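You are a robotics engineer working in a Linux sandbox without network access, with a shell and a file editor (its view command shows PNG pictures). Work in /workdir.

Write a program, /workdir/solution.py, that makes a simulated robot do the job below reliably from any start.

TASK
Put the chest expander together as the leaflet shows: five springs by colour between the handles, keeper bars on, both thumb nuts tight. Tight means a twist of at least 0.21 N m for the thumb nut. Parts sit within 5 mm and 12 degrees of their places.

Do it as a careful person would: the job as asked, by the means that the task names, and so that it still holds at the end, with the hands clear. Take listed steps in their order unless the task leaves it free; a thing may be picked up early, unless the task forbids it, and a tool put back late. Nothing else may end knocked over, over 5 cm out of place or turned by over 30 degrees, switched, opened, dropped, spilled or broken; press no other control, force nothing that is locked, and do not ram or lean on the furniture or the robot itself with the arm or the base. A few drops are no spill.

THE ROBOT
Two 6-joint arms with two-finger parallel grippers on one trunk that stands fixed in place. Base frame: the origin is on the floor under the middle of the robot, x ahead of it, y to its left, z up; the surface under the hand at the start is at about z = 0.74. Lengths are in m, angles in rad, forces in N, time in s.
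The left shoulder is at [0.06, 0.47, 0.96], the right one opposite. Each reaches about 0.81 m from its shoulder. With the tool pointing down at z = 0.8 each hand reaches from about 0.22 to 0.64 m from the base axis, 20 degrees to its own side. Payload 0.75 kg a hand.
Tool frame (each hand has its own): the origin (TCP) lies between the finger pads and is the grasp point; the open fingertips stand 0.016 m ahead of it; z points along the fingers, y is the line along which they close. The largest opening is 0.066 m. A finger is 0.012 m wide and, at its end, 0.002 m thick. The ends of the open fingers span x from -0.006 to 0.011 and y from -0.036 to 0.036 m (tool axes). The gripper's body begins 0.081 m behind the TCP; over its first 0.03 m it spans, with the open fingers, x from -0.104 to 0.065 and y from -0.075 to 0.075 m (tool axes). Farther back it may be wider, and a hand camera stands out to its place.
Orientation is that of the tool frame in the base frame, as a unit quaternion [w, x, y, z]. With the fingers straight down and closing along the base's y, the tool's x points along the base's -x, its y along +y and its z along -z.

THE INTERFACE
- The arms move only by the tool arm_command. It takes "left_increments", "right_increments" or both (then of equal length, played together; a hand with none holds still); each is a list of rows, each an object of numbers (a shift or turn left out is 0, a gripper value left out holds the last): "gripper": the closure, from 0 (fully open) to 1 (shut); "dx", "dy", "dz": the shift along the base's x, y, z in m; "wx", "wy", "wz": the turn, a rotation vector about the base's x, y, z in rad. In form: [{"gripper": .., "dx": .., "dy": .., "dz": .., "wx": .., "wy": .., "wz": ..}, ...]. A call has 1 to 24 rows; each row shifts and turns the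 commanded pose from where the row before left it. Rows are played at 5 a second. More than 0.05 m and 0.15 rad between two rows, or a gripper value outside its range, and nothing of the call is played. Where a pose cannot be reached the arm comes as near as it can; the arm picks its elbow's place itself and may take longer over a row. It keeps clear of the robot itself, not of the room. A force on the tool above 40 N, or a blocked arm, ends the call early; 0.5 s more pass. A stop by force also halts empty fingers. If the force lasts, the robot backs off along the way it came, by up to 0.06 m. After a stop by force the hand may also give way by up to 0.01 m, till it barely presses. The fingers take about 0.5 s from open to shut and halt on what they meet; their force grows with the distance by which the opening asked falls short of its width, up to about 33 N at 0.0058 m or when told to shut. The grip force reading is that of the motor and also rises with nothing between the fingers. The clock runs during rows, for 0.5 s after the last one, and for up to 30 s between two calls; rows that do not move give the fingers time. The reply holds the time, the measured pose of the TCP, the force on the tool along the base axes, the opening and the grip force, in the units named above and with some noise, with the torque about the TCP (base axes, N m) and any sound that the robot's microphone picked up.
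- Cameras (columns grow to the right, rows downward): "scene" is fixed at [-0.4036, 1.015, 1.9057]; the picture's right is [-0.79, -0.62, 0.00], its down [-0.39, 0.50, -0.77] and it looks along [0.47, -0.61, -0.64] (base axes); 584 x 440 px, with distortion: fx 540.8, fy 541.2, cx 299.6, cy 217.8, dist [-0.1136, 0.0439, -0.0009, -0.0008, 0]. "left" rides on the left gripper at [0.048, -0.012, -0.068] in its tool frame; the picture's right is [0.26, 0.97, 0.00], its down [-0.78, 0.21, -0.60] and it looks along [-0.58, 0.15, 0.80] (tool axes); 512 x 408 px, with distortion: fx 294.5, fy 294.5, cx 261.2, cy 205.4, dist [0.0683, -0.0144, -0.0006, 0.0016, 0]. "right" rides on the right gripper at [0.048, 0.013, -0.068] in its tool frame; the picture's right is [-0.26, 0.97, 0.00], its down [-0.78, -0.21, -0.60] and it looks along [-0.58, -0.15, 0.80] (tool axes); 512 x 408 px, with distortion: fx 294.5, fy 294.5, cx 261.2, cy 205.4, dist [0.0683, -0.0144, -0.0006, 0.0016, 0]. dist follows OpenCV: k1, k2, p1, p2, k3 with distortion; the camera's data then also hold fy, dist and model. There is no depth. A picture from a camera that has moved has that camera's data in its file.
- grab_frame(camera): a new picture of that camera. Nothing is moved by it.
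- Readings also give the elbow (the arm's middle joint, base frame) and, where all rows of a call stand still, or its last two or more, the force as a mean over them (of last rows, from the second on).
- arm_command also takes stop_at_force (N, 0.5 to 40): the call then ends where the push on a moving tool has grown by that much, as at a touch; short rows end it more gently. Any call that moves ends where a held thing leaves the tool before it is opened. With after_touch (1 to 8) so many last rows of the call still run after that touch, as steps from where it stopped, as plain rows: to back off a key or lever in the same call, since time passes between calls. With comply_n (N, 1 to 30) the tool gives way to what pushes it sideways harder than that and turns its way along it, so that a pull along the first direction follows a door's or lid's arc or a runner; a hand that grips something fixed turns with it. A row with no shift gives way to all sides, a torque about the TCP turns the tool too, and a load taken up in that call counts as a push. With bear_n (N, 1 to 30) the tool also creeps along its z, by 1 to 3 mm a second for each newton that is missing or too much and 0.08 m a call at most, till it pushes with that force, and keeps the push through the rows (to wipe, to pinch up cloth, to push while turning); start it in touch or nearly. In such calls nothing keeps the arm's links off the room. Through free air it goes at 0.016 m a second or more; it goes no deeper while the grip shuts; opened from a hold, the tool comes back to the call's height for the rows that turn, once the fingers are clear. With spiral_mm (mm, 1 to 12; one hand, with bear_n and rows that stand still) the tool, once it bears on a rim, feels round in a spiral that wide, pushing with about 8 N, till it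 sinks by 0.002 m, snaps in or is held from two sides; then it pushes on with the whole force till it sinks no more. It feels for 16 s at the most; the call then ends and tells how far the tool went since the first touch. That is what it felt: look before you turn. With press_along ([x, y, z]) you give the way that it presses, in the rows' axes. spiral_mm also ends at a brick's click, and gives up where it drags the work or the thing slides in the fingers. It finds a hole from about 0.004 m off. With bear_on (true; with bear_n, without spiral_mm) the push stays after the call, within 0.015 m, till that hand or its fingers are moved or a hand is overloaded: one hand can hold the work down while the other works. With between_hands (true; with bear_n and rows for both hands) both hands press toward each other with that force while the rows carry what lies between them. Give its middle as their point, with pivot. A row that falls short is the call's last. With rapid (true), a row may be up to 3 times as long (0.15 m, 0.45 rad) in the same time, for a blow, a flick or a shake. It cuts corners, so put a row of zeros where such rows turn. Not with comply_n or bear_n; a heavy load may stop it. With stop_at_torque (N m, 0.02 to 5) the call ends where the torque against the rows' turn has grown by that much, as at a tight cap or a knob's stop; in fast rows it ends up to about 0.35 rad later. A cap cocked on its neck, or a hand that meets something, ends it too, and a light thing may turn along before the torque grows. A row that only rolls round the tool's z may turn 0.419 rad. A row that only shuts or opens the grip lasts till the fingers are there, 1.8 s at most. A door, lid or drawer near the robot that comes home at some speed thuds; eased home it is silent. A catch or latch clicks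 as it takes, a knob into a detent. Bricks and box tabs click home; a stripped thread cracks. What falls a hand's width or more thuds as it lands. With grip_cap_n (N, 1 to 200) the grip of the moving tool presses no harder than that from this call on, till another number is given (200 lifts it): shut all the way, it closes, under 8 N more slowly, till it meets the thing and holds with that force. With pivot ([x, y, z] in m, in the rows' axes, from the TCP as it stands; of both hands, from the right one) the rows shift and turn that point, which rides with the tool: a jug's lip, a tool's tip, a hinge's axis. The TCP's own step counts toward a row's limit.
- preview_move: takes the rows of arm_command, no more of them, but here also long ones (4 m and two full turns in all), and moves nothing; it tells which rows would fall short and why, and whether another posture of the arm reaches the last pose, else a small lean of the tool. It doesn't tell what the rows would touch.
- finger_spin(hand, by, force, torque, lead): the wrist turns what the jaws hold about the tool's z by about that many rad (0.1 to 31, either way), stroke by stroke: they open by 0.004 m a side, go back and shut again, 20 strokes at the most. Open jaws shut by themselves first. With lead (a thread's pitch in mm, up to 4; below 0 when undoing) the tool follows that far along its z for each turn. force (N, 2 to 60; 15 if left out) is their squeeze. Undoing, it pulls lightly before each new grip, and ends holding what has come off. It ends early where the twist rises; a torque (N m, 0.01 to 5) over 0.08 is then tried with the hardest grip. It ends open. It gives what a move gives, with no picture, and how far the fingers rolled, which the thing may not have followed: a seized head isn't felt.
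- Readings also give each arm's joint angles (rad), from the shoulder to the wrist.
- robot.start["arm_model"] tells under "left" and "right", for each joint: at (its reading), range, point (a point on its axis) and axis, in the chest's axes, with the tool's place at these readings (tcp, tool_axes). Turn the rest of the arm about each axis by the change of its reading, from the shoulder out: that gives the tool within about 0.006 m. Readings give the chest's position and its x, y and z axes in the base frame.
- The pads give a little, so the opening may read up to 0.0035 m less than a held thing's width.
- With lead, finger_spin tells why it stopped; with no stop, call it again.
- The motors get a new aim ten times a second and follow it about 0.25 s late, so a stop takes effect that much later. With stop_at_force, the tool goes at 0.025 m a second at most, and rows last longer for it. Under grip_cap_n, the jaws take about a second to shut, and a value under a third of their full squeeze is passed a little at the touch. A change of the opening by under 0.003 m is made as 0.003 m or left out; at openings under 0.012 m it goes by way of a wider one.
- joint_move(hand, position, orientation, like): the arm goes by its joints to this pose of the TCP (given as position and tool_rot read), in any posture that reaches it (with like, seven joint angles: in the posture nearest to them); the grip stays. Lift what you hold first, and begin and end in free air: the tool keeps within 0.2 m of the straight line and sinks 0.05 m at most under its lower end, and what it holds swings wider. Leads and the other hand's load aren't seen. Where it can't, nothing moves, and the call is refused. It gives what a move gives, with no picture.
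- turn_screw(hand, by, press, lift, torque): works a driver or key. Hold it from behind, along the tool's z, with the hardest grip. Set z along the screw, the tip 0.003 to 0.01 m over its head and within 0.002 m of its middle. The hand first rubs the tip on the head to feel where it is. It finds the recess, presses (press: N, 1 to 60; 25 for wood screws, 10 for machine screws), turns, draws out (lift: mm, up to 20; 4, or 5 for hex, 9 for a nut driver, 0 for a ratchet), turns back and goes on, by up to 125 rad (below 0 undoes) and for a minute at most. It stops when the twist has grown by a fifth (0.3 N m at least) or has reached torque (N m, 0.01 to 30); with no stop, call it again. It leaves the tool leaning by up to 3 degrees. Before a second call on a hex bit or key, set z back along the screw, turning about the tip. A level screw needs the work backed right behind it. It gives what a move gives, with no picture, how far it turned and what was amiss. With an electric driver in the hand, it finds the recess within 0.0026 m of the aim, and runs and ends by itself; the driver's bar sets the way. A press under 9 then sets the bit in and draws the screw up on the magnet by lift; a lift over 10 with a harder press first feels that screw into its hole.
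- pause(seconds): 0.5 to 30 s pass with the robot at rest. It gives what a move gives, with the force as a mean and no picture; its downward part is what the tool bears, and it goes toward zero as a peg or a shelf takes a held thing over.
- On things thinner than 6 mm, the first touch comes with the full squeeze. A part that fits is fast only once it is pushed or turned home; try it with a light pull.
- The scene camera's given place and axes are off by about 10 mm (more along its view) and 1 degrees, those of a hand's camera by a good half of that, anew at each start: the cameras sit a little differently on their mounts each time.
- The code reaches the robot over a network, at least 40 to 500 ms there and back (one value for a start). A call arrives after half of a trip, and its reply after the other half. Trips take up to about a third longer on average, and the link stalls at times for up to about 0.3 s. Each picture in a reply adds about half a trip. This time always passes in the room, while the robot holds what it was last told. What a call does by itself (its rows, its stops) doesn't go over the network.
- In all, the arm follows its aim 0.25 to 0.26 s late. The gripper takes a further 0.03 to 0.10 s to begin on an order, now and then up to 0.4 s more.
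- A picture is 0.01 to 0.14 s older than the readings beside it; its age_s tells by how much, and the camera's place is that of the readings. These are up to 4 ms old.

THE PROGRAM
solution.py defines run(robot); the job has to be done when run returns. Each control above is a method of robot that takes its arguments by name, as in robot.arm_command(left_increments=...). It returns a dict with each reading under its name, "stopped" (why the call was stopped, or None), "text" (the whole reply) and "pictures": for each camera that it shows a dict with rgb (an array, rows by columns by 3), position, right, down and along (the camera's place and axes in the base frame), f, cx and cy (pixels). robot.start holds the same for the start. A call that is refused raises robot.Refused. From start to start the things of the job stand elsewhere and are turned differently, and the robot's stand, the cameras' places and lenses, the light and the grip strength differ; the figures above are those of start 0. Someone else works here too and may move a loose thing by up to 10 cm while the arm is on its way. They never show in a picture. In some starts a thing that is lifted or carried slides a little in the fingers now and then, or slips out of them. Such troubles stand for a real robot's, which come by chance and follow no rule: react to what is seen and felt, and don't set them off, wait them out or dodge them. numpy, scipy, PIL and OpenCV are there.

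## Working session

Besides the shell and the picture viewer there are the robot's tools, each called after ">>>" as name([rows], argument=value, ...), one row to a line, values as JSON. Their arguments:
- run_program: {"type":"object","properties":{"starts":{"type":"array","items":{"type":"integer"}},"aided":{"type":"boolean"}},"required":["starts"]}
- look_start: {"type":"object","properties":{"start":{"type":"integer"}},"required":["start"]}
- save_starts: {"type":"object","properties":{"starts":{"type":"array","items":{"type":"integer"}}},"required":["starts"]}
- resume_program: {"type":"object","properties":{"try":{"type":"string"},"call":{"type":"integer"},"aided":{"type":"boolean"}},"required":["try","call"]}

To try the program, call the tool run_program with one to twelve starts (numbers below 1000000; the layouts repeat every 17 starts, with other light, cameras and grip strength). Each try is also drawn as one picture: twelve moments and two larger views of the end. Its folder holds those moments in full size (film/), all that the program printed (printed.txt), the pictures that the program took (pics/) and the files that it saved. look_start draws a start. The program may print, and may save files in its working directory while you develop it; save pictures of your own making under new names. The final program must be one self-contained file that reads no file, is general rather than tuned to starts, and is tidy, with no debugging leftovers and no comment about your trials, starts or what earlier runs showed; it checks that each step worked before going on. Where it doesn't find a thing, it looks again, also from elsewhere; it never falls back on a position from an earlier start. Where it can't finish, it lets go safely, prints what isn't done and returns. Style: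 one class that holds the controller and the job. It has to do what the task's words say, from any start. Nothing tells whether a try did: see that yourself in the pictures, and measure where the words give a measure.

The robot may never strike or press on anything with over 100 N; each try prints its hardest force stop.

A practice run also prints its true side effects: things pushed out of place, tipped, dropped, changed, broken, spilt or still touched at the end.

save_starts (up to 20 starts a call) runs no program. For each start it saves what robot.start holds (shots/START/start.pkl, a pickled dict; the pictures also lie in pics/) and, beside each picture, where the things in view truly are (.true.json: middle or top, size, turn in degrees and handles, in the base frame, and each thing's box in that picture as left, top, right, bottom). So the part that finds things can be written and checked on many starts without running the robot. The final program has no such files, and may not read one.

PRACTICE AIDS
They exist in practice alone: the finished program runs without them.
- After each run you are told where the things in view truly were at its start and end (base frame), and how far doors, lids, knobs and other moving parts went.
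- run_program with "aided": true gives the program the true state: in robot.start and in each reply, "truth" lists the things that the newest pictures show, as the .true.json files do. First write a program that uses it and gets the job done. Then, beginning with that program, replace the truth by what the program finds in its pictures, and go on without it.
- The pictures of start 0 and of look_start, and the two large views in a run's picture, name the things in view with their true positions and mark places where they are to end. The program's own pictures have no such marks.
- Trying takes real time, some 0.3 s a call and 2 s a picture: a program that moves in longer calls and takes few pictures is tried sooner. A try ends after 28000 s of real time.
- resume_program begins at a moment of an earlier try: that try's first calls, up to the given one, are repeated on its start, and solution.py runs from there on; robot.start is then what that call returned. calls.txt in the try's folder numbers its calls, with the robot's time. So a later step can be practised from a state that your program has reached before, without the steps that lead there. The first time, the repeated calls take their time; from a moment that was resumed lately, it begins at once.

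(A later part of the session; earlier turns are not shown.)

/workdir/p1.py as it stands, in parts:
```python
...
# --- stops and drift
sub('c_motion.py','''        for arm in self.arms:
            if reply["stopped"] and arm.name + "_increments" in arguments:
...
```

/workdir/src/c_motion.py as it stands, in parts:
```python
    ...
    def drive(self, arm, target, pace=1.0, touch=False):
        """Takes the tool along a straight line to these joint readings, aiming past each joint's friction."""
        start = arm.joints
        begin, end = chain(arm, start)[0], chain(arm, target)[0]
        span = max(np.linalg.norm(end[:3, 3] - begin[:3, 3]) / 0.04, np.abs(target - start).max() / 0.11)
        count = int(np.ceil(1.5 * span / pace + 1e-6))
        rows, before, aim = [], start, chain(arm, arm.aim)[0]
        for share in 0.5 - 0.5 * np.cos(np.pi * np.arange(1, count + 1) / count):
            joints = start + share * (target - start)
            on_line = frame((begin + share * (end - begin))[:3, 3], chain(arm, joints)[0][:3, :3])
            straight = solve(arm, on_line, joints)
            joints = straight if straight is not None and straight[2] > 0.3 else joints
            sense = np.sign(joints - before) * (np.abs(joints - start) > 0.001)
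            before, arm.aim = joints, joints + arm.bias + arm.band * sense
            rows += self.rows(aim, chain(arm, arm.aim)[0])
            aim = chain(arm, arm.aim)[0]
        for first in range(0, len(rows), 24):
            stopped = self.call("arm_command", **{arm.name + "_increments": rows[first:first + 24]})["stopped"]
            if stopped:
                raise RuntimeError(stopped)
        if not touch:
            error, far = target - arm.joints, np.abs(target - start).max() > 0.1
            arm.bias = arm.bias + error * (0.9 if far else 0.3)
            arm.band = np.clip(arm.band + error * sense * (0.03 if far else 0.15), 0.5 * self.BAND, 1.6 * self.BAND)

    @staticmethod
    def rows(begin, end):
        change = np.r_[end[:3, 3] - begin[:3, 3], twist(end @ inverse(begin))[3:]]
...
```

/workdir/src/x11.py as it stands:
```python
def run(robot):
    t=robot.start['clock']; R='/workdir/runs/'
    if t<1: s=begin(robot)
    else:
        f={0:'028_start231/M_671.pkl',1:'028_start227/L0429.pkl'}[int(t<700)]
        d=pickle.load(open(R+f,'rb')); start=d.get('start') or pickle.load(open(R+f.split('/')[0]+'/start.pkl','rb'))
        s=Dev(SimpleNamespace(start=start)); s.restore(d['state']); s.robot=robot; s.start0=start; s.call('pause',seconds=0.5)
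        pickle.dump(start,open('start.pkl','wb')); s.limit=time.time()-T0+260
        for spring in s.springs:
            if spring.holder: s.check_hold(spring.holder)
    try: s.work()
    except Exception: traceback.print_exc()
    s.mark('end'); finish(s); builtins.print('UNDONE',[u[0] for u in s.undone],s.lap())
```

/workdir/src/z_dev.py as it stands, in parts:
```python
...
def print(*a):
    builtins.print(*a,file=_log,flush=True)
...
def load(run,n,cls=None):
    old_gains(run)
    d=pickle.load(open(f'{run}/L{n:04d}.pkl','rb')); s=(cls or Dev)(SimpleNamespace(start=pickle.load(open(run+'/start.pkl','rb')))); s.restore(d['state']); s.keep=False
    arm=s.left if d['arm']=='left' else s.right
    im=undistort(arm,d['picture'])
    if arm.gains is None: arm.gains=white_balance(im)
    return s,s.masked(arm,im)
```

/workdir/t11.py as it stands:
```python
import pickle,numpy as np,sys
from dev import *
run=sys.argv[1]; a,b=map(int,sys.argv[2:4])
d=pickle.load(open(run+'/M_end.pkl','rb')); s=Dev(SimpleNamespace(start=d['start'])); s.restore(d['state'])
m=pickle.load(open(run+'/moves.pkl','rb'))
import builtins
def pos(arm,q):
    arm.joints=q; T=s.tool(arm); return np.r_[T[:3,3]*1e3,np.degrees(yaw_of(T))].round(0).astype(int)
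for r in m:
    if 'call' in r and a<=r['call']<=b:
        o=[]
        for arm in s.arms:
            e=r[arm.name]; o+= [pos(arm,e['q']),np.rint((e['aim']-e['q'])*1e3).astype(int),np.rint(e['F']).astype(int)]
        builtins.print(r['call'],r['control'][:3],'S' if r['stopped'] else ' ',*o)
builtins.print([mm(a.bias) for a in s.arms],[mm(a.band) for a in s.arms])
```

```bash
cd /workdir && cat src/b_filter.py
```

```text
    def __init__(self, robot):
        self.robot, self.reply = robot, robot.start
        self.random = np.random.default_rng(0)
        self.doubt, self.site, self.undone = np.zeros((0, 0)), None, [("the whole expander", None, None)]
        self.tries = Counter()
        self.leeway, self.bent = 0.003, -0.002                   # the skew that passes, and that to hold while tightening
        self.arms = self.left, self.right = self.new_arm("left", 1), self.new_arm("right", -1)
        handle, quarter = handle_shape(), np.pi / 2
        self.bars = keeper, on_side = keeper_shape(False), keeper_shape(True)
        handle.holds = holds([((0, y, 3), yaw, 23.2, 0, False) for y in (14, -14) for yaw in (quarter, -quarter)]
                             + [((-85, 0, 9), yaw, 25.6, 0.15, True) for yaw in (quarter, -quarter)], (0, 0.15, -0.15))
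        keeper.holds = holds([((0, 0, 3), yaw, 20, 0, False) for yaw in (quarter, -quarter)],
                             (0, 0.15, -0.15, 0.28, -0.28, 0.36, -0.36))
        on_side.holds = holds([((0, 0, 10), yaw, 9, 0, False) for yaw in (quarter, -quarter)], (0, 0.15, -0.15))
        on_side.pushes = holds([((-15, 0, 14), yaw, 0, 0, False) for yaw in (quarter, -quarter)])
        self.attitudes = [nut_shape(angle) for angle in (0, 0.7, quarter, np.pi)]
        for nut in self.attitudes:
            height = max(nut.middle - 6.5, 2.5)
            nut.holds = holds([((1.5 * np.cos(yaw), 1.5 * np.sin(yaw), height), yaw, 27.2, 0, False)
                               for yaw in np.arange(0, 6, np.pi if nut.period else np.pi / 6)])
            nut.slanted, = holds([((-2, 0, max(nut.middle - 6, 1.8)), np.pi, 27.2, 0, False)], tilts=[-0.6])
        self.barred = handle_shape(barred=True)
        self.barred.holds = [hold for hold in handle.holds if hold.round]
        self.handles = [self.new_part("handle", handle, 0.004, 0.012) for _ in range(2)]
        self.springs = [self.new_part(colour + " spring", spring_shape(colour), 0.019, 0.0)
                        for colour in ("yellow", "blue", "red", "blue", "yellow")]
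        for spring in self.springs:
            spring.model.holds = holds([((end * x, 0, -3.5), (1 - end) * quarter, 12.9, cost, True)
                                        for x, cost in ((90, 0), (50, 0.4)) for end in (1, -1)],
                                       (0, 0.12, -0.12, 0.24, -0.24), (0, 0.17, 0.32, -0.17))
        self.boards = [self.new_part(tint + " board", board_shape(tint, rails), 0.0, BOARD)
                       for tint, rails in (("pale", ()), ("dark", (-120, 120)))]
        self.keepers = [self.new_part("keeper bar", keeper, 0.007, 0.009) for _ in range(2)]
        self.nuts = [self.new_part("thumb nut", self.attitudes[0], 0.007, 0.013) for _ in range(2)]
        self.parts = self.boards + self.handles + [self.springs[k] for k in (2, 1, 3, 0, 4)] + self.keepers + self.nuts

    # ------------------------------------------------------------------------------ the filter

    def new_state(self, sigmas):
        first = len(self.doubt)
        self.doubt = np.pad(self.doubt, (0, len(sigmas)))
        self.doubt[first:, first:] = spread(*sigmas)
        return slice(first, first + len(sigmas))

    def new_arm(self, name, side):
        start = self.robot.start
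        model, picture = start["arm_model"][name], start["pictures"][name]
        chest = frame(start["chest position"], np.transpose(start["chest axes"]))
        axes = np.array(model["axis"])[JOINTS] @ chest[:3, :3].T
        arm = SimpleNamespace(
            name=name, side=side, zero=np.array(model["at"])[JOINTS], limits=np.array(model["range"])[JOINTS],
            points=carry(chest, np.array(model["point"])[JOINTS]), axes=axes / np.linalg.norm(axes, axis=1)[:, None],
            home=chest @ step(twist(frame(model["tcp"], np.transpose(model["tool_axes"])))),
            joints=np.array(start[name + "_joint angles"])[JOINTS], width=start[name + "_grip_width"],
            offsets=np.zeros(6), play=np.zeros(6), shift=np.zeros(3), band=self.BAND, bias=self.SAG,
            gains=None, calibrated=False, part=None, shut=False, adrift=True, down=False, tight=False, drag=None,
            at_offsets=self.new_state([0.04] * 6), at_play=self.new_state(self.PLAY),
            at_shift=self.new_state([0.004] * 3), at_mount=self.new_state([0.005] * 3 + [0.008] * 3))
        arm.aim = arm.joints + self.SAG
        camera = frame(picture["position"], np.transpose([picture[axis] for axis in ("right", "down", "along")]))
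        arm.mount = inverse(chain(arm, arm.joints)[0]) @ step(twist(camera))
        arm.lens = np.array([[picture["f"], 0, picture["cx"]], [0, picture["f"], picture["cy"]], [0, 0, 1]])
        true_lens = arm.lens + np.diag([0, picture["fy"] - picture["f"], 0])
        arm.grid = cv2.initUndistortRectifyMap(true_lens, np.array(picture["dist"], float), None, arm.lens,
                                               picture["rgb"].shape[1::-1], cv2.CV_32FC1)
        return arm

    def new_part(self, name, model, height, rim):
        """height: its usual place over the table; rim: that of its outline over its own origin."""
        return SimpleNamespace(at=self.new_state([0.0] * 6), name=name, kind=name.split()[-1], model=model,
                               height=height, rim=rim, home=None, pose=None, holder=None, missing=False)

    def tool(self, arm):
        """Where the tool truly is."""
        return frame(arm.shift) @ chain(arm, arm.joints + arm.offsets + arm.play)[0]

    def tool_rates(self, arm):
        rates = np.zeros((6, len(self.doubt)))
        twists = adjoint(frame(arm.shift)) @ chain(arm, arm.joints + arm.offsets + arm.play)[1]
        rates[:, arm.at_offsets], rates[:, arm.at_play], rates[:3, arm.at_shift] = twists, twists, np.eye(3)
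        return rates

    def camera(self, arm):
        return self.tool(arm) @ arm.mount

    def place(self, part):
        """Where a part is in the room; part.pose is in the tool's frame while a hand holds it."""
        return self.tool(part.holder) @ part.pose if part.holder else part.pose

    def place_rates(self, part):
        rates = self.tool_rates(part.holder) if part.holder else np.zeros((6, len(self.doubt)))
        if part.at:
            rates[:, part.at] = adjoint(self.place(part))
        return rates

    def in_camera(self, arm, part):
        """The part's pose in an arm's camera, and how that changes with the state."""
        camera, place, rates = self.camera(arm), self.place(part), self.tool_rates(arm)
        rates[:, arm.at_mount] = adjoint(camera)
        return inverse(camera) @ place, adjoint(inverse(place)) @ (self.place_rates(part) - rates)

    def correct(self, change):
        for arm in self.arms:
            arm.offsets, arm.play = arm.offsets + change[arm.at_offsets], arm.play + change[arm.at_play]
            arm.shift, arm.mount = arm.shift + change[arm.at_shift], arm.mount @ step(change[arm.at_mount])
        for part in self.parts:
            if part.pose is not None:
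                part.pose = part.pose @ step(change[part.at] * (1, 1, 1, 1, 1, part.model.period > 0))

    def fuse(self, expect, measured, info, pull=0.0):
        """Updates the filter with a measured pose; expect() gives the filter's own idea of it, with rates."""
        total = np.zeros(len(self.doubt))
        for _ in range(3):
            expected, rates = expect()
            gain = self.doubt @ rates.T @ np.linalg.inv(np.eye(6) + info @ rates @ self.doubt @ rates.T)
            change = gain @ (info @ (twist(inverse(expected) @ measured) + rates @ total) + pull)
            self.correct(change - total)
            total = change
        self.doubt = self.doubt - gain @ info @ rates @ self.doubt
        self.doubt = (self.doubt + self.doubt.T) / 2

    def absorb(self, reply):
        """Takes in the readings of a reply. A joint that has moved has a new slack."""
        self.reply = reply
        for arm in self.arms:
            joints = np.array(reply[arm.name + "_joint angles"])[JOINTS]
            travel = np.abs(joints - arm.joints)
            arm.joints, arm.width = joints, reply[arm.name + "_grip_width"]
            kept = np.exp(-travel / 0.03)
            arm.play = arm.play * kept
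            self.doubt[arm.at_play] *= kept[:, None]
            self.doubt[:, arm.at_play] *= kept
            self.doubt[arm.at_play, arm.at_play] += np.diag((1 - kept ** 2) * self.PLAY ** 2)
            self.doubt[arm.at_offsets, arm.at_offsets] += np.eye(6) * 0.001 ** 2 * max(*travel[:5], 0.1 * travel[5])
        return reply

    @staticmethod
    def shaken(part, shift, rise):
        """The doubt of a part whose rim may have gone so far sideways and so far up or down."""
        radius = (part.model.high - part.model.low).max() / 2
        roll = min(shift * 50, 0.4) if part.kind == "spring" else rise / radius
        return spread(shift, shift, rise, roll, rise / radius, min(shift / radius, 0.4))

    @staticmethod
    def slid(part, amount):
        """The doubt of a held part that may have slid along the pads or turned between them."""
        lever = adjoint(inverse(part.pose) @ frame(TIP))
        most = [1, 0.0005, 1, 1 if part.holder.hold.round else 0.008, 1, 0.015]
        return lever @ spread(*np.minimum(amount * np.array([0.001, 0.0004, 0.001, 0.03, 0.03, 0.012]), most)) @ lever.T

    def shake(self, parts, shift, rise=0.0):
        for part in parts:
            self.doubt[part.at, part.at] += self.shaken(part, shift, rise)

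    def forget(self, part, pose, doubt=0.0):
        """Gives a part a new pose that owes nothing to what was known of it."""
        self.doubt[part.at], self.doubt[:, part.at] = 0, 0
        self.doubt[part.at, part.at], part.pose, part.holder = doubt, pose, None

    def hand_over(self, part, holder):
        """From now on the part moves with the holder's tool, or with nothing."""
        place, rates = self.place(part), self.place_rates(part)
        part.holder, part.pose = holder, inverse(self.tool(holder)) @ place if holder else place
        change = np.eye(len(self.doubt))
        change[part.at] = adjoint(inverse(place)) @ (rates - (self.tool_rates(holder) if holder else 0))
        self.doubt = change @ self.doubt @ change.T

    # ---------------------------------------------------------------------------------- seeing

    def picture(self, arm):
        """A picture of a hand's camera, taken at rest and undistorted."""
        self.call("pause", seconds=0.5)
        image = self.robot.grab_frame(camera=arm.name)["pictures"][arm.name]["rgb"].astype(np.float32)
        return cv2.remap(image, *arm.grid, cv2.INTER_CUBIC, None, cv2.BORDER_REPLICATE)

    @staticmethod
    def develop(arm, image):
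        (xs, ys), (rows, columns) = arm.grid, image.shape[:2]
        valid = (xs > 3) & (xs < columns - 4) & (ys > 2) & (ys < rows - 3)
        valid[[0, -1]], valid[:, [0, -1]] = False, False
        view = prepare(image * arm.gains, valid, arm.gains)
        view.arm, view.lens, view.fits, view.things = arm, arm.lens, {}, []
        return view

    def find_fingers(self, arm, images):
        """Learns how the camera sits on the hand. The dark fingers stand out in the brightest of several pictures."""
        arm.gains = white_balance(np.vstack(images))
        view = self.develop(arm, np.max(images, axis=0))
        fingers = SimpleNamespace(kind="fingers", model=finger_shape(arm.width), pose=np.eye(4), holder=arm, at=None)
        view.things = [(fingers.model, inverse(arm.mount))]
        fits = filter(None, [self.fit(view, fingers, 0.0) for _ in range(3)])
        fit = max(fits, key=lambda fit: fit.likeness, default=None)
        self.report("fingers", arm, len(images), fit and round(fit.support, 2))
        if fit and fit.support > 1.04 - 0.035 * len(images):
            self.fuse(lambda: self.in_camera(arm, fingers), fit.pose, fit.info, fit.pull)
            arm.calibrated = True

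    def masked(self, arm, image):
        """A developed picture without the camera's own fingers."""
        view, (rows, columns) = self.develop(arm, image), image.shape[:2]
        xs, ys = np.meshgrid(np.arange(1.5, columns, 4), np.arange(1.5, rows, 4))
        rays = np.c_[xs.ravel(), ys.ravel(), np.ones(xs.size)] @ np.linalg.inv(arm.lens).T
        hand = hand_shape(arm.width)
        hand.planes.pop()
        covered = hidden(hand, arm.mount[:3, 3], carry(arm.mount, rays), 8e-4).reshape(xs.shape)
        view.valid &= cv2.resize(covered.astype(np.float32), (columns, rows)) < 0.3
        return view

    def stage(self, view):
        """Lists everything that may hide a part, posed in the camera's frame."""
        other = self.other(view.arm)
        things = [(part.model, self.place(part)) for part in self.parts if part.pose is not None]
        back = inverse(self.camera(view.arm))
        view.things = [(model, back @ pose) for model, pose in things + [(hand_shape(other.width), self.tool(other))]]

    def other(self, arm):
        return self.right if arm is self.left else self.left

    @staticmethod
    def in_sight(view, points, things):
        """Which points of the camera's frame are in the picture and not behind one of the things."""
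        clear = (points[:, 2] > 0.02) & view.valid[pixels(view, points)]
        for model, pose in things:
            middle, radius = carry(pose, (model.low + model.high) / 2), np.linalg.norm(model.high - model.low) / 2
            nearest = points * np.clip(points @ middle / np.square(points).sum(1), 0, 1)[:, None]
            near = np.flatnonzero(clear & (np.linalg.norm(nearest - middle, axis=1) < radius + 0.005))
            if len(near):
                back = inverse(pose)
                clear[near] = ~hidden(model, back[:3, 3], carry(back, points[near]))
        return clear

    def fit(self, view, part, extra, narrow=None):
        """Looks for a part about where it is expected, with some extra doubt. None if too little of it is in sight."""
        model = part.model
        expected, rates = self.in_camera(view.arm, part)
        doubt = rates @ self.doubt @ rates.T + extra
        if narrow is not None:
            doubt = np.linalg.solve(np.eye(6) + doubt @ narrow, doubt)
        others = [(m, p) for m, p in view.things if m is not model or np.abs(p - expected).max() > 1e-6]

        def visible(pose):
            chosen = outline(model, inverse(pose)[:3, 3])
            clear = self.in_sight(view, carry(pose, np.vstack([model.points[chosen], model.spots + (0, 0, 5e-4)])),
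                                  others + [(model, pose)])
            chosen, spots = chosen[clear[:len(chosen)]], np.flatnonzero(clear[len(chosen):])
            return (chosen, spots) if image_edges(view, model, pose, chosen)[3].sum() > 50 else None

        samples = visible(expected)
        pose = samples and search(view, model, expected, doubt, *samples, self.random)
        for _ in range(2):
            samples = samples and visible(pose)
            if not samples:
                return None
            fit = refine(view, model, pose, expected, doubt, samples[0])
            pose = fit.pose
        spots = samples[1]
        cues = view.cues[(SENSES + model.tints[spots], *pixels(view, carry(pose, model.spots[spots])))]
        fit.tint = (cues.sum() + 1) / (len(cues) + 1)
        fit.share = len(samples[0]) / len(outline(model, inverse(pose)[:3, 3]))
        return fit

    def unrest(self, part):
        """Four doubts for a part: it has stayed put, or has moved a little, somewhat or much."""
        if part.holder:
            return [self.slid(part, amount) for amount in (0, 0.5, 1.5, 5)]
        return [self.shaken(part, shift, 0 if part.kind in ("handle", "board") else rise)
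                for shift, rise in ((0, 0), (0.0015, 0.0003), (0.004, 0.003), (0.015, 0.004))]

    def track(self, view, part, wanted):
        """Follows a known part into a picture. A wanted one is sought further off, too."""
        levels, best = self.unrest(part), None
        self.stage(view)
        for level in range(4 if wanted else 2):
            fit = self.fit(view, part, levels[level])
            if fit and fit.share > 0.6 and fit.support < 0.45:
                part.missing = True
            if fit and (fit.tint > 0.35 or not level) and not self.taken(view, part, fit) and (
                    not best or fit.support > best.support + 0.05):
                best = fit
            if best and best.support > (0.85 if wanted and not level else 0.78):
                break
            if level and not part.holder and (not fit or fit.share < 0.2):
                break
        if not best or best.support < (0.63 if wanted else 0.72):
            return
        expected, rates = self.in_camera(view.arm, part)
        lead = best.info @ twist(inverse(expected) @ best.pose) + best.pull

        def weigh(level):
            """The evidence for a level of unrest, and by how many deviations the fit would then move the state."""
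            doubt = rates @ self.doubt @ rates.T + levels[level]
            blend = np.eye(6) + best.info @ doubt
            pull = np.linalg.solve(blend, lead)
            return lead @ doubt @ pull / 2 - np.linalg.slogdet(blend)[1] / 2 - 3 * level, level, np.sqrt(pull @ doubt @ pull)

        _, best.level, best.surprise = max(map(weigh, range(len(levels))))
        if best.surprise < 6 and (best.level < 2 or wanted and best.support > 0.72):
            self.doubt[part.at, part.at] += levels[best.level]
            self.accept(view, part, best)
        else:
            self.report("rejected", part, wanted, best.level, round(best.surprise, 1), round(best.support, 2), round(best.share, 2))

    def accept(self, view, part, fit):
        self.fuse(lambda: self.in_camera(view.arm, part), fit.pose, fit.info, fit.pull)
        view.fits[id(part)], part.missing = fit, False

    def detect(self, view, part):
        """Seeks a part of unknown place all over the table in a picture."""
        corner, pitch = np.array([0.15, view.arm.side * 0.28 - 0.5]), 0.0015
        height = TABLE + part.height
        above = prepare(*from_above(view, self.camera(view.arm), height + part.rim, corner, (440, 668), pitch), view.arm.gains)
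        places = corner + 2 * pitch * np.stack(np.meshgrid(np.arange(220), np.arange(334)), axis=2)
        usable = above.valid[::2, ::2] & (np.minimum(*[self.distance(arm, places) for arm in self.arms]) < 0.75)
        patterns = {"nut": self.attitudes[:1], "bar": self.bars[:1 if self.site is None else 2]}.get(part.kind, [part.model])
        guesses = []
        for pattern in patterns:
            scores, headings = match(blurred_cues(above, 2.5)[:, ::2, ::2], pattern, 2 * pitch)
            peaks = np.nonzero((scores == cv2.dilate(scores, np.ones((9, 9)))) & usable & (scores > 0.7))
            for cell in sorted(zip(*peaks), key=lambda cell: -scores[cell])[:6]:
                pose = flat(*places[cell], height, headings[cell])
                guesses += [(*guess, scores[cell]) for guess in self.ways_up(part, pattern, pose)]
        if self.stud_awaits(part):
            guesses.append((self.attitudes[0], raised(self.seat(part), 0.003), 3))
        self.identify(view, part, guesses)

    def stud_awaits(self, part):
        """Whether this is a nut whose keeper bar is on."""
        return part in self.nuts and self.keepers[self.nuts.index(part)] not in self.parts

    def is_over_stud(self, part, pose):
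        return self.stud_awaits(part) and np.linalg.norm((pose - self.seat(part))[:2, 3]) < 0.012

    def ways_up(self, part, pattern, pose):
        """The models and poses that a part at this place may have: once the work has begun, a nut may have tumbled."""
        if part not in self.nuts or self.site is None:
            return [(pattern, pose)]
        return [(model, pose @ flat(0, 0, 0, yaw)) for model in self.attitudes
                for yaw in np.arange(0, max(model.period, 0.1), np.pi / 4)]

    def identify(self, view, part, guesses):
        """Gives a part the best of some guesses (model, pose, head start), or no place if none fits the picture."""
        height, roll, pitch = {"board": (0.0003, 0.001, 0.001), "spring": (0.005, 0.4, 0.025),
                               "nut": (0.01, 0.025, 0.025)}.get(part.kind, (0.005, 0.025, 0.025))
        if self.site is not None and part.kind in ("bar", "spring", "handle"):       # it may lie across something
            height, roll, pitch = 0.007, max(roll, 0.05), 0.05
        found, model, doubt = [], part.model, spread(0.2, 0.2, height, roll, pitch, 1.0)
        support, share = (0.82, 0.75) if part.kind == "bar" else (0.68, 0.5)        # a plain bar is easily mistaken
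        view.fits.pop(id(part), None)
        for part.model, pose, lead in guesses:
            self.forget(part, pose, doubt)
            self.stage(view)
            sight = carry(inverse(pose), self.camera(view.arm)[:3, 3])
            narrow = spread(0, 0, 0, 0, 0, 1 / 0.06)
            narrow[:3, :3] = (np.eye(3) - np.outer(sight, sight) / (sight @ sight)) / 0.004 ** 2
            fit = self.fit(view, part, 0.0, narrow)
            self.note(view, part, fit, lead)
            if (fit and fit.support > support and fit.tint > 0.45 and fit.share > share and not self.taken(view, part, fit)
                    and not (part.model.angle and self.is_over_stud(part, self.camera(view.arm) @ fit.pose))):
                found.append((fit.likeness + lead + 0.03 * (part.model is model), part.model, pose, fit))
        _, part.model, pose, fit = max(found, key=lambda option: option[0], default=(0, model, None, None))
        self.forget(part, pose, doubt)
        if fit:
            self.accept(view, part, fit)

    def taken(self, view, part, fit):
        """Whether another part of the same kind already lies where this one seems to be."""
        spot = carry(self.camera(view.arm), fit.pose[:3, 3])
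        return not part.holder and any(
            np.linalg.norm(other.pose[:3, 3] - spot) < 0.012 for other in self.parts
            if other is not part and other.pose is not None and not other.holder and other.kind == part.kind)

    def study(self, view, wanted=()):
        """Follows the known parts that a picture shows well, then seeks the wanted ones of unknown place."""
        eye = self.camera(view.arm)[:3, 3]
        unknown = [part for part in wanted if part.pose is None]
        for part in self.parts:
            if part.pose is not None:
                distance = np.linalg.norm(self.place(part)[:3, 3] - eye)
                if part in wanted or (eye[2] > TABLE + 0.25 if part in self.boards else distance < 0.33):
                    self.track(view, part, part in wanted)
        for part in wanted:
            fit = view.fits.get(id(part))
            if part in unknown:
                self.detect(view, part)
            elif part in self.nuts and fit and self.seems_tumbled(part, fit):
                self.identify(view, part, [(*guess, 0) for guess in self.ways_up(part, part.model, self.level(part.pose))])
        return all(id(part) in view.fits for part in wanted[:1])

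    def seems_tumbled(self, nut, fit):
        """Whether a near and slanting view shows a loose nut that is not clearly upright."""
        sight = inverse(fit.pose)[:3, 3]
        if self.site is None or nut.holder or not sight[2] / 0.98 < np.linalg.norm(sight) < 0.25:
            return False
        return (fit.likeness < 0.75 or nut.model.angle > 0) and not self.is_over_stud(nut, nut.pose)

    def note(self, *args):
        pass
```

```bash
cd /workdir && ls runs | tail -8; head -c 2500 runs/029_start231/log.txt; echo; sed -n 280,312p runs/028_start231/log.txt | cut -c1-200; ls runs/029_start231 runs/030* | grep -v "^L" | head -40
```

```text
028_start232
028_start233
028_start235
028_start236
029_start231
030_start227
031_start231
032_start227
MARK end 672 t 856.9

MARK 646 646 t 820.2
STEP t 820 wall 658
Next: the left keeper bar
   L649 l ok *ha74/0/0 *ha88/0/1 *re79/0/0 *bl85/0/0 *bl79/0/1 *ye87/0/0 *ye77/0/2
   L653 r ok *ha86/0/1 *ha71/0/0 *re67/0/1 *bl85/0/0 *bl80/0/1 *ye85/0/1 *ye79/0/0
653 inspected keeper bar [np.True_, np.True_, np.True_, np.True_, np.True_]
   L656 l ok *ke98/0/2
   L659 l ok *ke92/2/2
667 gripped keeper bar 19.0 [ 0.   0.6  0.  -0.3  0.1  0. ]
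  STOP 671 stopped in row 6 (left hand): the held thing left the tool; the commanded pose is now the measured one
Trouble: stopped in row 6 (left hand): the held thing left the tool; the commanded pose is now the measured one
MARK 671 671 t 855.5
STEP t 856 wall 687
   L679 l FAIL pa91/0/1 ha92/0/1 *ke--
   L681 l FAIL pa94/0/1 ha91/0/1 *ke--
   L684 l FAIL pa96/0/1 ha90/0/2 bl97/0/1 ye92/0/1 *ke--
   L687 l ok pa97/0/1 *ke69/n/0 th96/0/0
Next: fetching the left keeper bar
Trouble: a keeper bar is out of reach
MARK 687 687 t 879.7
STEP t 880 wall 705
   L690 l FAIL *ke--
   L693 l FAIL *ke--
   L696 l ok pa97/0/0 *ke71/n/0 th93/0/0
Next: fetching the left keeper bar
Trouble: a keeper bar is out of reach
MARK 696 696 t 894.5
STEP t 894 wall 717
Next: fetching the left keeper bar
Trouble: a keeper bar is out of reach
MARK 696 696 t 894.5
STEP t 894 wall 718
Next: fetching the left keeper bar
runs/029_start231:
M_end.pkl
calls.txt
film
film.png
log.txt
moves.pkl
printed.txt
solution.py
start.pkl

runs/030_start227:
M_end.pkl
calls.txt
film
film.png
log.txt
moves.pkl
pics
printed.txt
solution.py
start.pkl
```

```bash
cd /workdir && tail -4 runs/029_start231/calls.txt; sed -n 668,676p runs/031_start231/calls.txt; cat runs/029_start231/printed.txt | tail -12; python3 t11.py runs/029_start231 668 698 | head -4
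```

```text
669 847.9 s arm_command
670 853.3 s arm_command
671 855.5 s arm_command
672 856.9 s pause
668 846.5 s arm_command
669 847.9 s arm_command
670 853.3 s arm_command
671 858.7 s arm_command
672 860.0 s pause
673 865.4 s arm_command
674 870.0 s arm_command
675 873.2 s arm_command
676 874.3 s pause
         ~~~~~~^^
  File "solution.py", line 1993, in work
    failures = 0 if self.attempt(partial(self.next_step, failures)) else failures + 1
                    ~~~~~~~~~~~~^^^^^^^^^^^^^^^^^^^^^^^^^^^^^^^^^^^
  File "solution.py", line 2002, in attempt
    action()
    ~~~~~~^^
  File "solution.py", line 2066, in next_step
    if time.time()-T0>s.limit: raise TimeoutError('dev limit')
                               ^^^^^^^^^^^^^^^^^^^^^^^^^^^^^^^
TimeoutError: dev limit
UNDONE ['the whole expander'] t 857 wall 521
672 pau   [477 284 850 153] [  0 -12  -6   0  -6   0] [0 0 0] [398 -93 871 -90] [  0 -12  -6   0  -6   0] [4 3 0]
[array([  2.9, -26.3, -15.7,  -0.8,   3. ,   0.6]), array([ -4.6, -24.7,  -4.6,   8. ,  -1.1,  -9.4])] [array([ 5.8, 13.9,  5.2,  3. ,  1.8,  4. ]), array([ 4.6, 13.7,  6.9,  1.7,  3.2,  3.3])]
```

```bash
cd /workdir && cat > e.py <<'E'
import sys; sys.path.insert(0,'/workdir'); from ed import sub
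sub('c_motion.py','''        if not touch:
            error, far = target - arm.joints, np.abs(target - start).max() > 0.1
''','''        error, far = target - arm.joints, np.abs(target - start).max() > 0.1
        if np.abs(error).max() > 0.12:
            arm.aim, arm.adrift = arm.joints + self.SAG, True
            raise RuntimeError(f"the {arm.name} arm does not follow")
        if not touch:
''')
sub('x11.py',"'028_start231/M_671.pkl'","'028_start231/L0679.pkl'")
sub('x11.py',"+260","+420")
E
python3 e.py && python3 build.py z_dev.py x11.py && python3 - <<'E'
import pickle,glob,numpy as np,sys
np.set_printoptions(suppress=True,linewidth=200)
for r in sorted(glob.glob('/workdir/runs/02[5-8]_*')):
    try: m=pickle.load(open(r+'/moves.pkl','rb'))
    except Exception: continue
    e=np.array([np.abs(e['target']-e['q']) for e in m if 'h' in e ])
    if len(e): print(r[-12:],(e.max(0)*1e3).round(),end=' | ')
E
cat src/a_geom.py | sed -n 1,60p
```

```text
/026_start26 [10. 26. 30. 25. 25. 26.] | 027_start205 [15. 36. 51. 22. 35. 23.] | 027_start206 [13. 32. 59. 41. 41. 33.] | 027_start207 [13. 23. 18. 20. 22. 23.] | 027_start209 [31. 24. 41. 89. 69. 94.] | 027_start210 [23. 37. 57. 30. 42. 30.] | 027_start211 [20. 22. 25. 17. 21. 22.] | 027_start212 [17. 26. 27. 10. 17. 18.] | 027_start214 [10. 25. 23. 18. 15. 15.] | 027_start215 [15. 23. 34. 13. 28. 18.] | 027_start216 [16. 19. 21. 19. 20. 20.] | 027_start217 [12. 26. 26. 12. 18. 17.] | 027_start220 [17. 28. 33. 13. 33. 17.] | 028_start221 [14. 29. 18. 14. 19. 16.] | 028_start223 [10. 29. 27. 60. 20. 62.] | 028_start224 [12. 18. 19. 20. 18. 26.] | 028_start225 [20. 34. 32. 15. 18. 21.] | 028_start227 [15. 31. 39. 16. 24. 15.] | 028_start229 [13. 23. 30. 24. 18. 24.] | 028_start230 [14. 23. 18. 18. 22. 24.] | 028_start231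 [10. 31. 31. 15. 18. 18.] | 028_start232 [14. 27. 29. 21. 17. 23.] | 028_start233 [15. 22. 18. 13. 20. 18.] | 028_start235 [18. 24. 15. 18. 18. 20.] | 028_start236 [18. 21. 27. 19. 25. 29.] | """Assembles the chest expander: two handles, five springs, two keeper bars, two thumb nuts.

The hand cameras fit edge models of the parts. One Kalman filter holds the poses of all parts
together with the errors of both arms, so every picture also calibrates the arm that took it.
Lengths are in metres and angles in radians; the part drawings are in millimetres.
"""
import itertools
from collections import Counter
from functools import partial
from types import SimpleNamespace

import cv2
import numpy as np
from scipy.spatial import ConvexHull
from scipy.spatial.transform import Rotation

TABLE = 0.74                        # height of the table top
BOARD = 0.008                       # thickness of the two boards
JOINTS = [0, 1, 3, 4, 5, 6]         # the readings that belong to real joints
SENSES = 8                          # edge directions that are told apart
HUES = {"orange": (28, 7), "yellow": (47, 10), "blue": (218, 18), "red": (2, 11)}       # and their spread, in degrees
TINTS = list(HUES) + ["dark", "steel", "pale"]
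TIP = np.array([0.004, 0, 0.016])   # the middle between the fingertips in the tool frame
EYES = np.array([(-0.12, 0, 0), (0.12, 0, 0)])          # of a spring
HOLES = np.array([(0, -0.03, 0), (0, 0.03, 0)])         # points that steer a keeper bar
WHOLE = SimpleNamespace(low=np.array([-0.218, -0.072, 0]), high=np.array([0.218, 0.072, 0]))     # the expander
MAP_CORNER, MAP_SIZE, MAP_PITCH = np.array([0.1, -0.9]), (200, 450), 0.004     # the map of the table


# ---------------------------------------------------------------------------------- geometry

def turn(vector):
    return Rotation.from_rotvec(vector).as_matrix()


def frame(position=(0, 0, 0), rotation=(0, 0, 0)):
    """A 4 x 4 pose from a position and a rotation vector or matrix."""
    pose = np.eye(4)
    pose[:3, :3] = rotation if np.ndim(rotation) == 2 else turn(np.array(rotation, float))
    pose[:3, 3] = position
    return pose


def flat(x, y, z, yaw=0.0):
    return frame((x, y, z), (0, 0, yaw))


def inverse(pose):
    return frame(-pose[:3, :3].T @ pose[:3, 3], pose[:3, :3].T)


def carry(pose, points):
    return np.asarray(points) @ pose[:3, :3].T + pose[:3, 3]


def step(six):
    return frame(six[:3], six[3:])


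def twist(pose):
```

```bash
cd /workdir && sed -i 's/if np.abs(error).max() > 0.12:/if np.abs(error).max() > 0.15:/' src/c_motion.py && python3 build.py z_dev.py x11.py
```

```text
(no output)
```

>>> resume_program(try="028_start231", call=679)

```text
start 231: the program ran to its end; ended at 1326 s after 338 calls; force stops 0; side effects: none; picture: runs/033_start231/film.png
truly, at the start (base frame, m): expander handle middle [0.49, 0.227, 0.756], turned -83.0 degrees; expander handle middle [0.465, 0.4, 0.764], turned 95.0 degrees; yellow expander spring middle [0.541, -0.232, 0.759], turned -17.0 degrees; blue expander spring middle [0.554, -0.192, 0.759], turned -17.0 degrees; red expander spring middle [0.505, -0.353, 0.759], turned -17.0 degrees; blue expander spring middle [0.517, -0.313, 0.759], turned -17.0 degrees; yellow expander spring middle [0.529, -0.273, 0.759], turned -17.0 degrees; keeper bar middle [0.581, 0.446, 0.752], turned 5.0 degrees; keeper bar middle [0.636, 0.451, 0.752], turned 5.0 degrees; thumb nut middle [0.415, 0.502, 0.755], turned -85.0 degrees; thumb nut middle [0.484, 0.519, 0.755], turned 35.0 degrees; expander parts board middle [0.522, 0.44, 0.744], turned -85.0 degrees
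truly, at the end (base frame, m): expander handle middle [0.413, 0.265, 0.756], turned -90.0 degrees; expander handle middle [0.406, -0.064, 0.756], turned 90.0 degrees; yellow expander spring middle [0.353, 0.1, 0.751], turned 88.0 degrees; blue expander spring middle [0.437, 0.1, 0.751], turned 88.0 degrees; red expander spring middle [0.409, 0.1, 0.751], turned 88.0 degrees; blue expander spring middle [0.381, 0.1, 0.751], turned 88.0 degrees; yellow expander spring middle [0.466, 0.1, 0.751], turned 88.0 degrees; keeper bar middle [0.406, -0.021, 0.757], turned -89.0 degrees; keeper bar middle [0.413, 0.221, 0.757], turned 90.0 degrees; thumb nut middle [0.597, -0.46, 0.747], turned 156.0 degrees; thumb nut middle [0.412, 0.222, 0.769], turned -1.0 degrees; expander parts board middle [0.522, 0.44, 0.744], turned -85.0 degrees; expander spring board middle [0.529, -0.273, 0.749], turned -107.0 degrees
Traceback (most recent call last):
  File "solution.py", line 2115, in run
    try: s.work()
         ~~~~~~^^
  File "solution.py", line 1996, in work
    failures = 0 if self.attempt(partial(self.next_step, failures)) else failures + 1
                    ~~~~~~~~~~~~^^^^^^^^^^^^^^^^^^^^^^^^^^^^^^^^^^^
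  File "solution.py", line 2005, in attempt
    action()
    ~~~~~~^^
  File "solution.py", line 2069, in next_step
    if time.time()-T0>s.limit: raise TimeoutError('dev limit')
                               ^^^^^^^^^^^^^^^^^^^^^^^^^^^^^^^
TimeoutError: dev limit
UNDONE ['running down the left thumb nut', 'tightening the left thumb nut', 'putting on the right thumb nut', 'running down the right thumb nut', 'tightening the right thumb nut'] t 1326 wall 985
```

```bash
cd /workdir; head -70 runs/033_start231/log.txt | cut -c1-170
```

```text
MARK 680 680 t 871.8
STEP t 872 wall 10
   L683 l FAIL pa100/0/1 ha78/0/1 *ke--
   L685 l ok pa100/0/1 ha82/0/1 *ke100/n/0
   L688 l ok ha77/0/1 re92/0/1 bl100/0/1 bl89/0/1 *ke93/n/0
Next: the left keeper bar
   L693 l ok *ha70/0/1 *ha83/0/1 *re79/0/0 *bl82/0/0 *bl77/0/1 *ye82/0/0 *ye78/0/1 ke98/0/2
   L697 r ok *ha86/0/1 *ha70/0/1 *re83/0/1 *bl81/0/0 *bl80/0/1 *ye87/0/0 *ye81/0/0
697 inspected keeper bar [np.True_, np.True_, np.True_, np.True_, np.True_]
   L700 l ok ha90/0/1 re80/0/1 bl87/0/1 ye89/0/1 *ke100/0/3
   L703 l ok ha85/0/1 re88/0/0 bl95/0/1 ye92/0/0 *ke93/2/1
710 gripped keeper bar 19.2 [ 0.2 -0.4 -0.6  0.8 -0.4  0. ]
   L715 l ok *ha97/0/4 re78/0/2 bl74/0/1 *ke95/1/4
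715 held keeper bar 19.2 [-1.3  0.5  0.1  2.3  0.5  0.3]
   L717 r ok *ha86/0/2 *ha-- re75/0/1 bl82/0/0 bl74/0/1 ye84/0/0 ye80/0/1 *ke70/0/3
717 high keeper bar [-0.4 -0.6 78.2 -0.4 -0.4 78.3] [-1.3  0.4  0.5  2.   0.4  0.3]
   L720 l ok *ha94/0/2 *ke93/0/1
720 held keeper bar 19.2 [-1.3  0.5  0.3  2.3  0.4  0.2]
   L722 r ok *ha87/0/1 *ha-- re77/0/0 bl83/0/0 bl80/0/1 ye84/0/0 ye84/0/1 *ke76/0/1
722 over keeper bar [ 0.2 -0.4 40.   0.2 -0.3 40.1] [-1.3  0.5  0.3  2.2  0.4  0.2]
   L726 l ok *ha96/0/1 re83/0/2 bl76/0/1 *ke98/0/1
726 held keeper bar 19.2 [-1.3  0.5  0.3  2.5  0.4  0.2]
   L728 r ok *ha86/0/1 *ha63/0/0 re80/0/1 bl83/0/1 bl76/0/1 ye87/0/0 ye82/0/1 *ke76/0/1
728 hover keeper bar [-0.9  0.7 22.6 -0.9  0.6 23. ] [-1.4  0.5  0.3  2.5  0.4  0.2]
733 lowered keeper bar [-0.  -0.2 15.3 -0.  -0.1 15.6] [-3.9, 3.2, 2.5]
734 lowered keeper bar [-0.2  0.1  9.3 -0.2  0.2  9.7] [-5.3, 4.1, 3.6]
735 lowered keeper bar [ 0.6 -0.7  4.4  0.6 -0.6  4.6] [-4.3, 2.9, 2.6]
   L737 l ok *ha95/0/1 *ke89/0/3
737 held keeper bar 19.0 [-1.2  0.3  1.7  1.7  1.  -0.1]
   L739 r ok *ha86/0/1 *ha-- re77/0/0 bl80/0/0 bl87/0/1 ye90/0/0 ye89/0/1 *ke80/0/2
739 down keeper bar [-0.1  0.1  1.9 -0.1 -0.2  2.8] [-1.3  0.1  1.8  1.   0.9 -0.1]
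   L745 l ok *ha-- *ha93/0/2 re81/0/1 bl74/0/0 *ke99/0/2
745 sits keeper bar [  -0.1    0.2    1.1   -5.4    0.3 -179.8] True 0.3
MARK 745 745 t 953.2
STEP t 953 wall 96
Next: the right keeper bar
   L748 r ok *ke100/0/1 th97/0/0
   L751 r ok *ke100/0/3 th98/0/0
757 gripped keeper bar 19.0 [-0.5 -0.1  0.6  0.2  0.4  0.1]
   L765 r ok *ha92/0/1 re78/0/2 bl72/0/0 bl74/1/1 *ke95/0/1
765 held keeper bar 19.0 [ 0.5  0.2 -0.9  0.7 -0.5  0. ]
   L767 l ok *ha76/0/1 *ha95/0/1 re77/0/0 ye80/0/0 ye76/0/0 *ke72/0/1
767 high keeper bar [-1.2  0.6 71.3 -1.2  0.6 70.8] [ 0.5  0.3 -0.8  0.8 -0.6  0. ]
   L770 r ok *ha85/0/4 re79/1/2 bl72/0/3 *ke91/0/1
770 held keeper bar 19.0 [ 0.5  0.2 -0.9  0.7 -0.5  0.1]
   L772 l ok *ha70/0/0 *ha95/0/1 ye73/0/0 *ke86/0/3
772 over keeper bar [ 1.   3.2 43.4  1.   3.2 43.6] [ 0.4  0.3 -0.7  0.7 -0.6  0.1]
   L781 r ok *ha94/0/3 *ke94/0/1
781 held keeper bar 19.0 [ 0.4  0.3 -0.7  0.8 -0.6  0.1]
   L783 l ok *ha74/0/2 *ha95/0/2 ye73/0/0 *ke83/0/0
783 hover keeper bar [-0.1 -0.8 22.  -0.1 -0.8 22.5] [ 0.4  0.3 -0.7  0.8 -0.6  0.1]
789 lowered keeper bar [ 1.1 -0.2 20.5  1.1 -0.4 21.1] [-12.1, -14.5, 6.4]
791 lowered keeper bar [-0.1 -0.7 20.2 -0.1 -0.7 20.4] [-7.5, -9.6, 4.8]
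793 lowered keeper bar [ 0.3  0.4 21.1  0.3  0.5 21.3] [-7.4, -8.6, 8.4]
796 lowered keeper bar [ 0.5  0.7 20.5  0.5  0.7 20.8] [1.4, 1.9, 6.8]
801 lowered keeper bar [ 0.8 -0.5 21.1  0.8 -0.5 21.4] [-11.7, -14.4, 6.1]
806 lowered keeper bar [-0.1  0.6 20.6 -0.1  0.6 20.7] [0.8, 0.3, 4.6]
811 lowered keeper bar [ 0.5  0.1 20.   0.5  0.  20.5] [-10.4, -13.4, 6.3]
816 lowered keeper bar [-0.2 -1.4 15.1 -0.2 -1.4 15.7] [-3.5, -4.9, 2.2]
   L818 r ok *ha95/0/2 *ke94/0/2
818 held keeper bar 19.0 [ 0.3  0.4 -0.7  1.8 -0.6  0.1]
   L820 l ok *ha73/0/1 *ha96/0/1 re73/0/1 ye85/0/0 *ke75/0/1
820 down keeper bar [-0.6 -1.1 14.4 -0.6 -1.1 14.8] [ 0.3  0.4 -0.8  1.8 -0.5  0.1]
   L823 r ok *ha94/0/2 bl75/0/1 bl85/1/1 *ke95/0/1
823 held keeper bar 19.0 [ 0.3  0.5 -0.8  2.1 -0.5  0.1]
   L825 l ok *ha72/0/1 *ha96/0/1 re79/0/1 bl74/0/0 ye81/0/0 *ke74/0/1
825 over keeper bar [ 1.  -0.1 37.3  1.  -0.3 38.1] [ 0.3  0.5 -0.8  2.  -0.5  0.1]
   L829 r ok *ha95/0/1 *ke95/0/1
829 held keeper bar 19.0 [ 0.3  0.5 -0.8  2.1 -0.5  0.1]
   L831 l ok *ha75/0/1 *ha96/0/1 bl74/0/0 ye82/0/0 *ke80/0/1
```

```bash
cd /workdir && cp -r src tmp/src_1850 && cat src/x4.py && python3 build.py z_dev.py x4.py && df -h /workdir | tail -1
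```

```text
def run(robot):
    s=begin(robot); s.keep=True
    try: s.work()
    except Exception: traceback.print_exc()
    s.mark('end'); finish(s); builtins.print('UNDONE',[u[0] for u in s.undone],s.lap())
/dev/vda        252G   19G   63G  24% /
```

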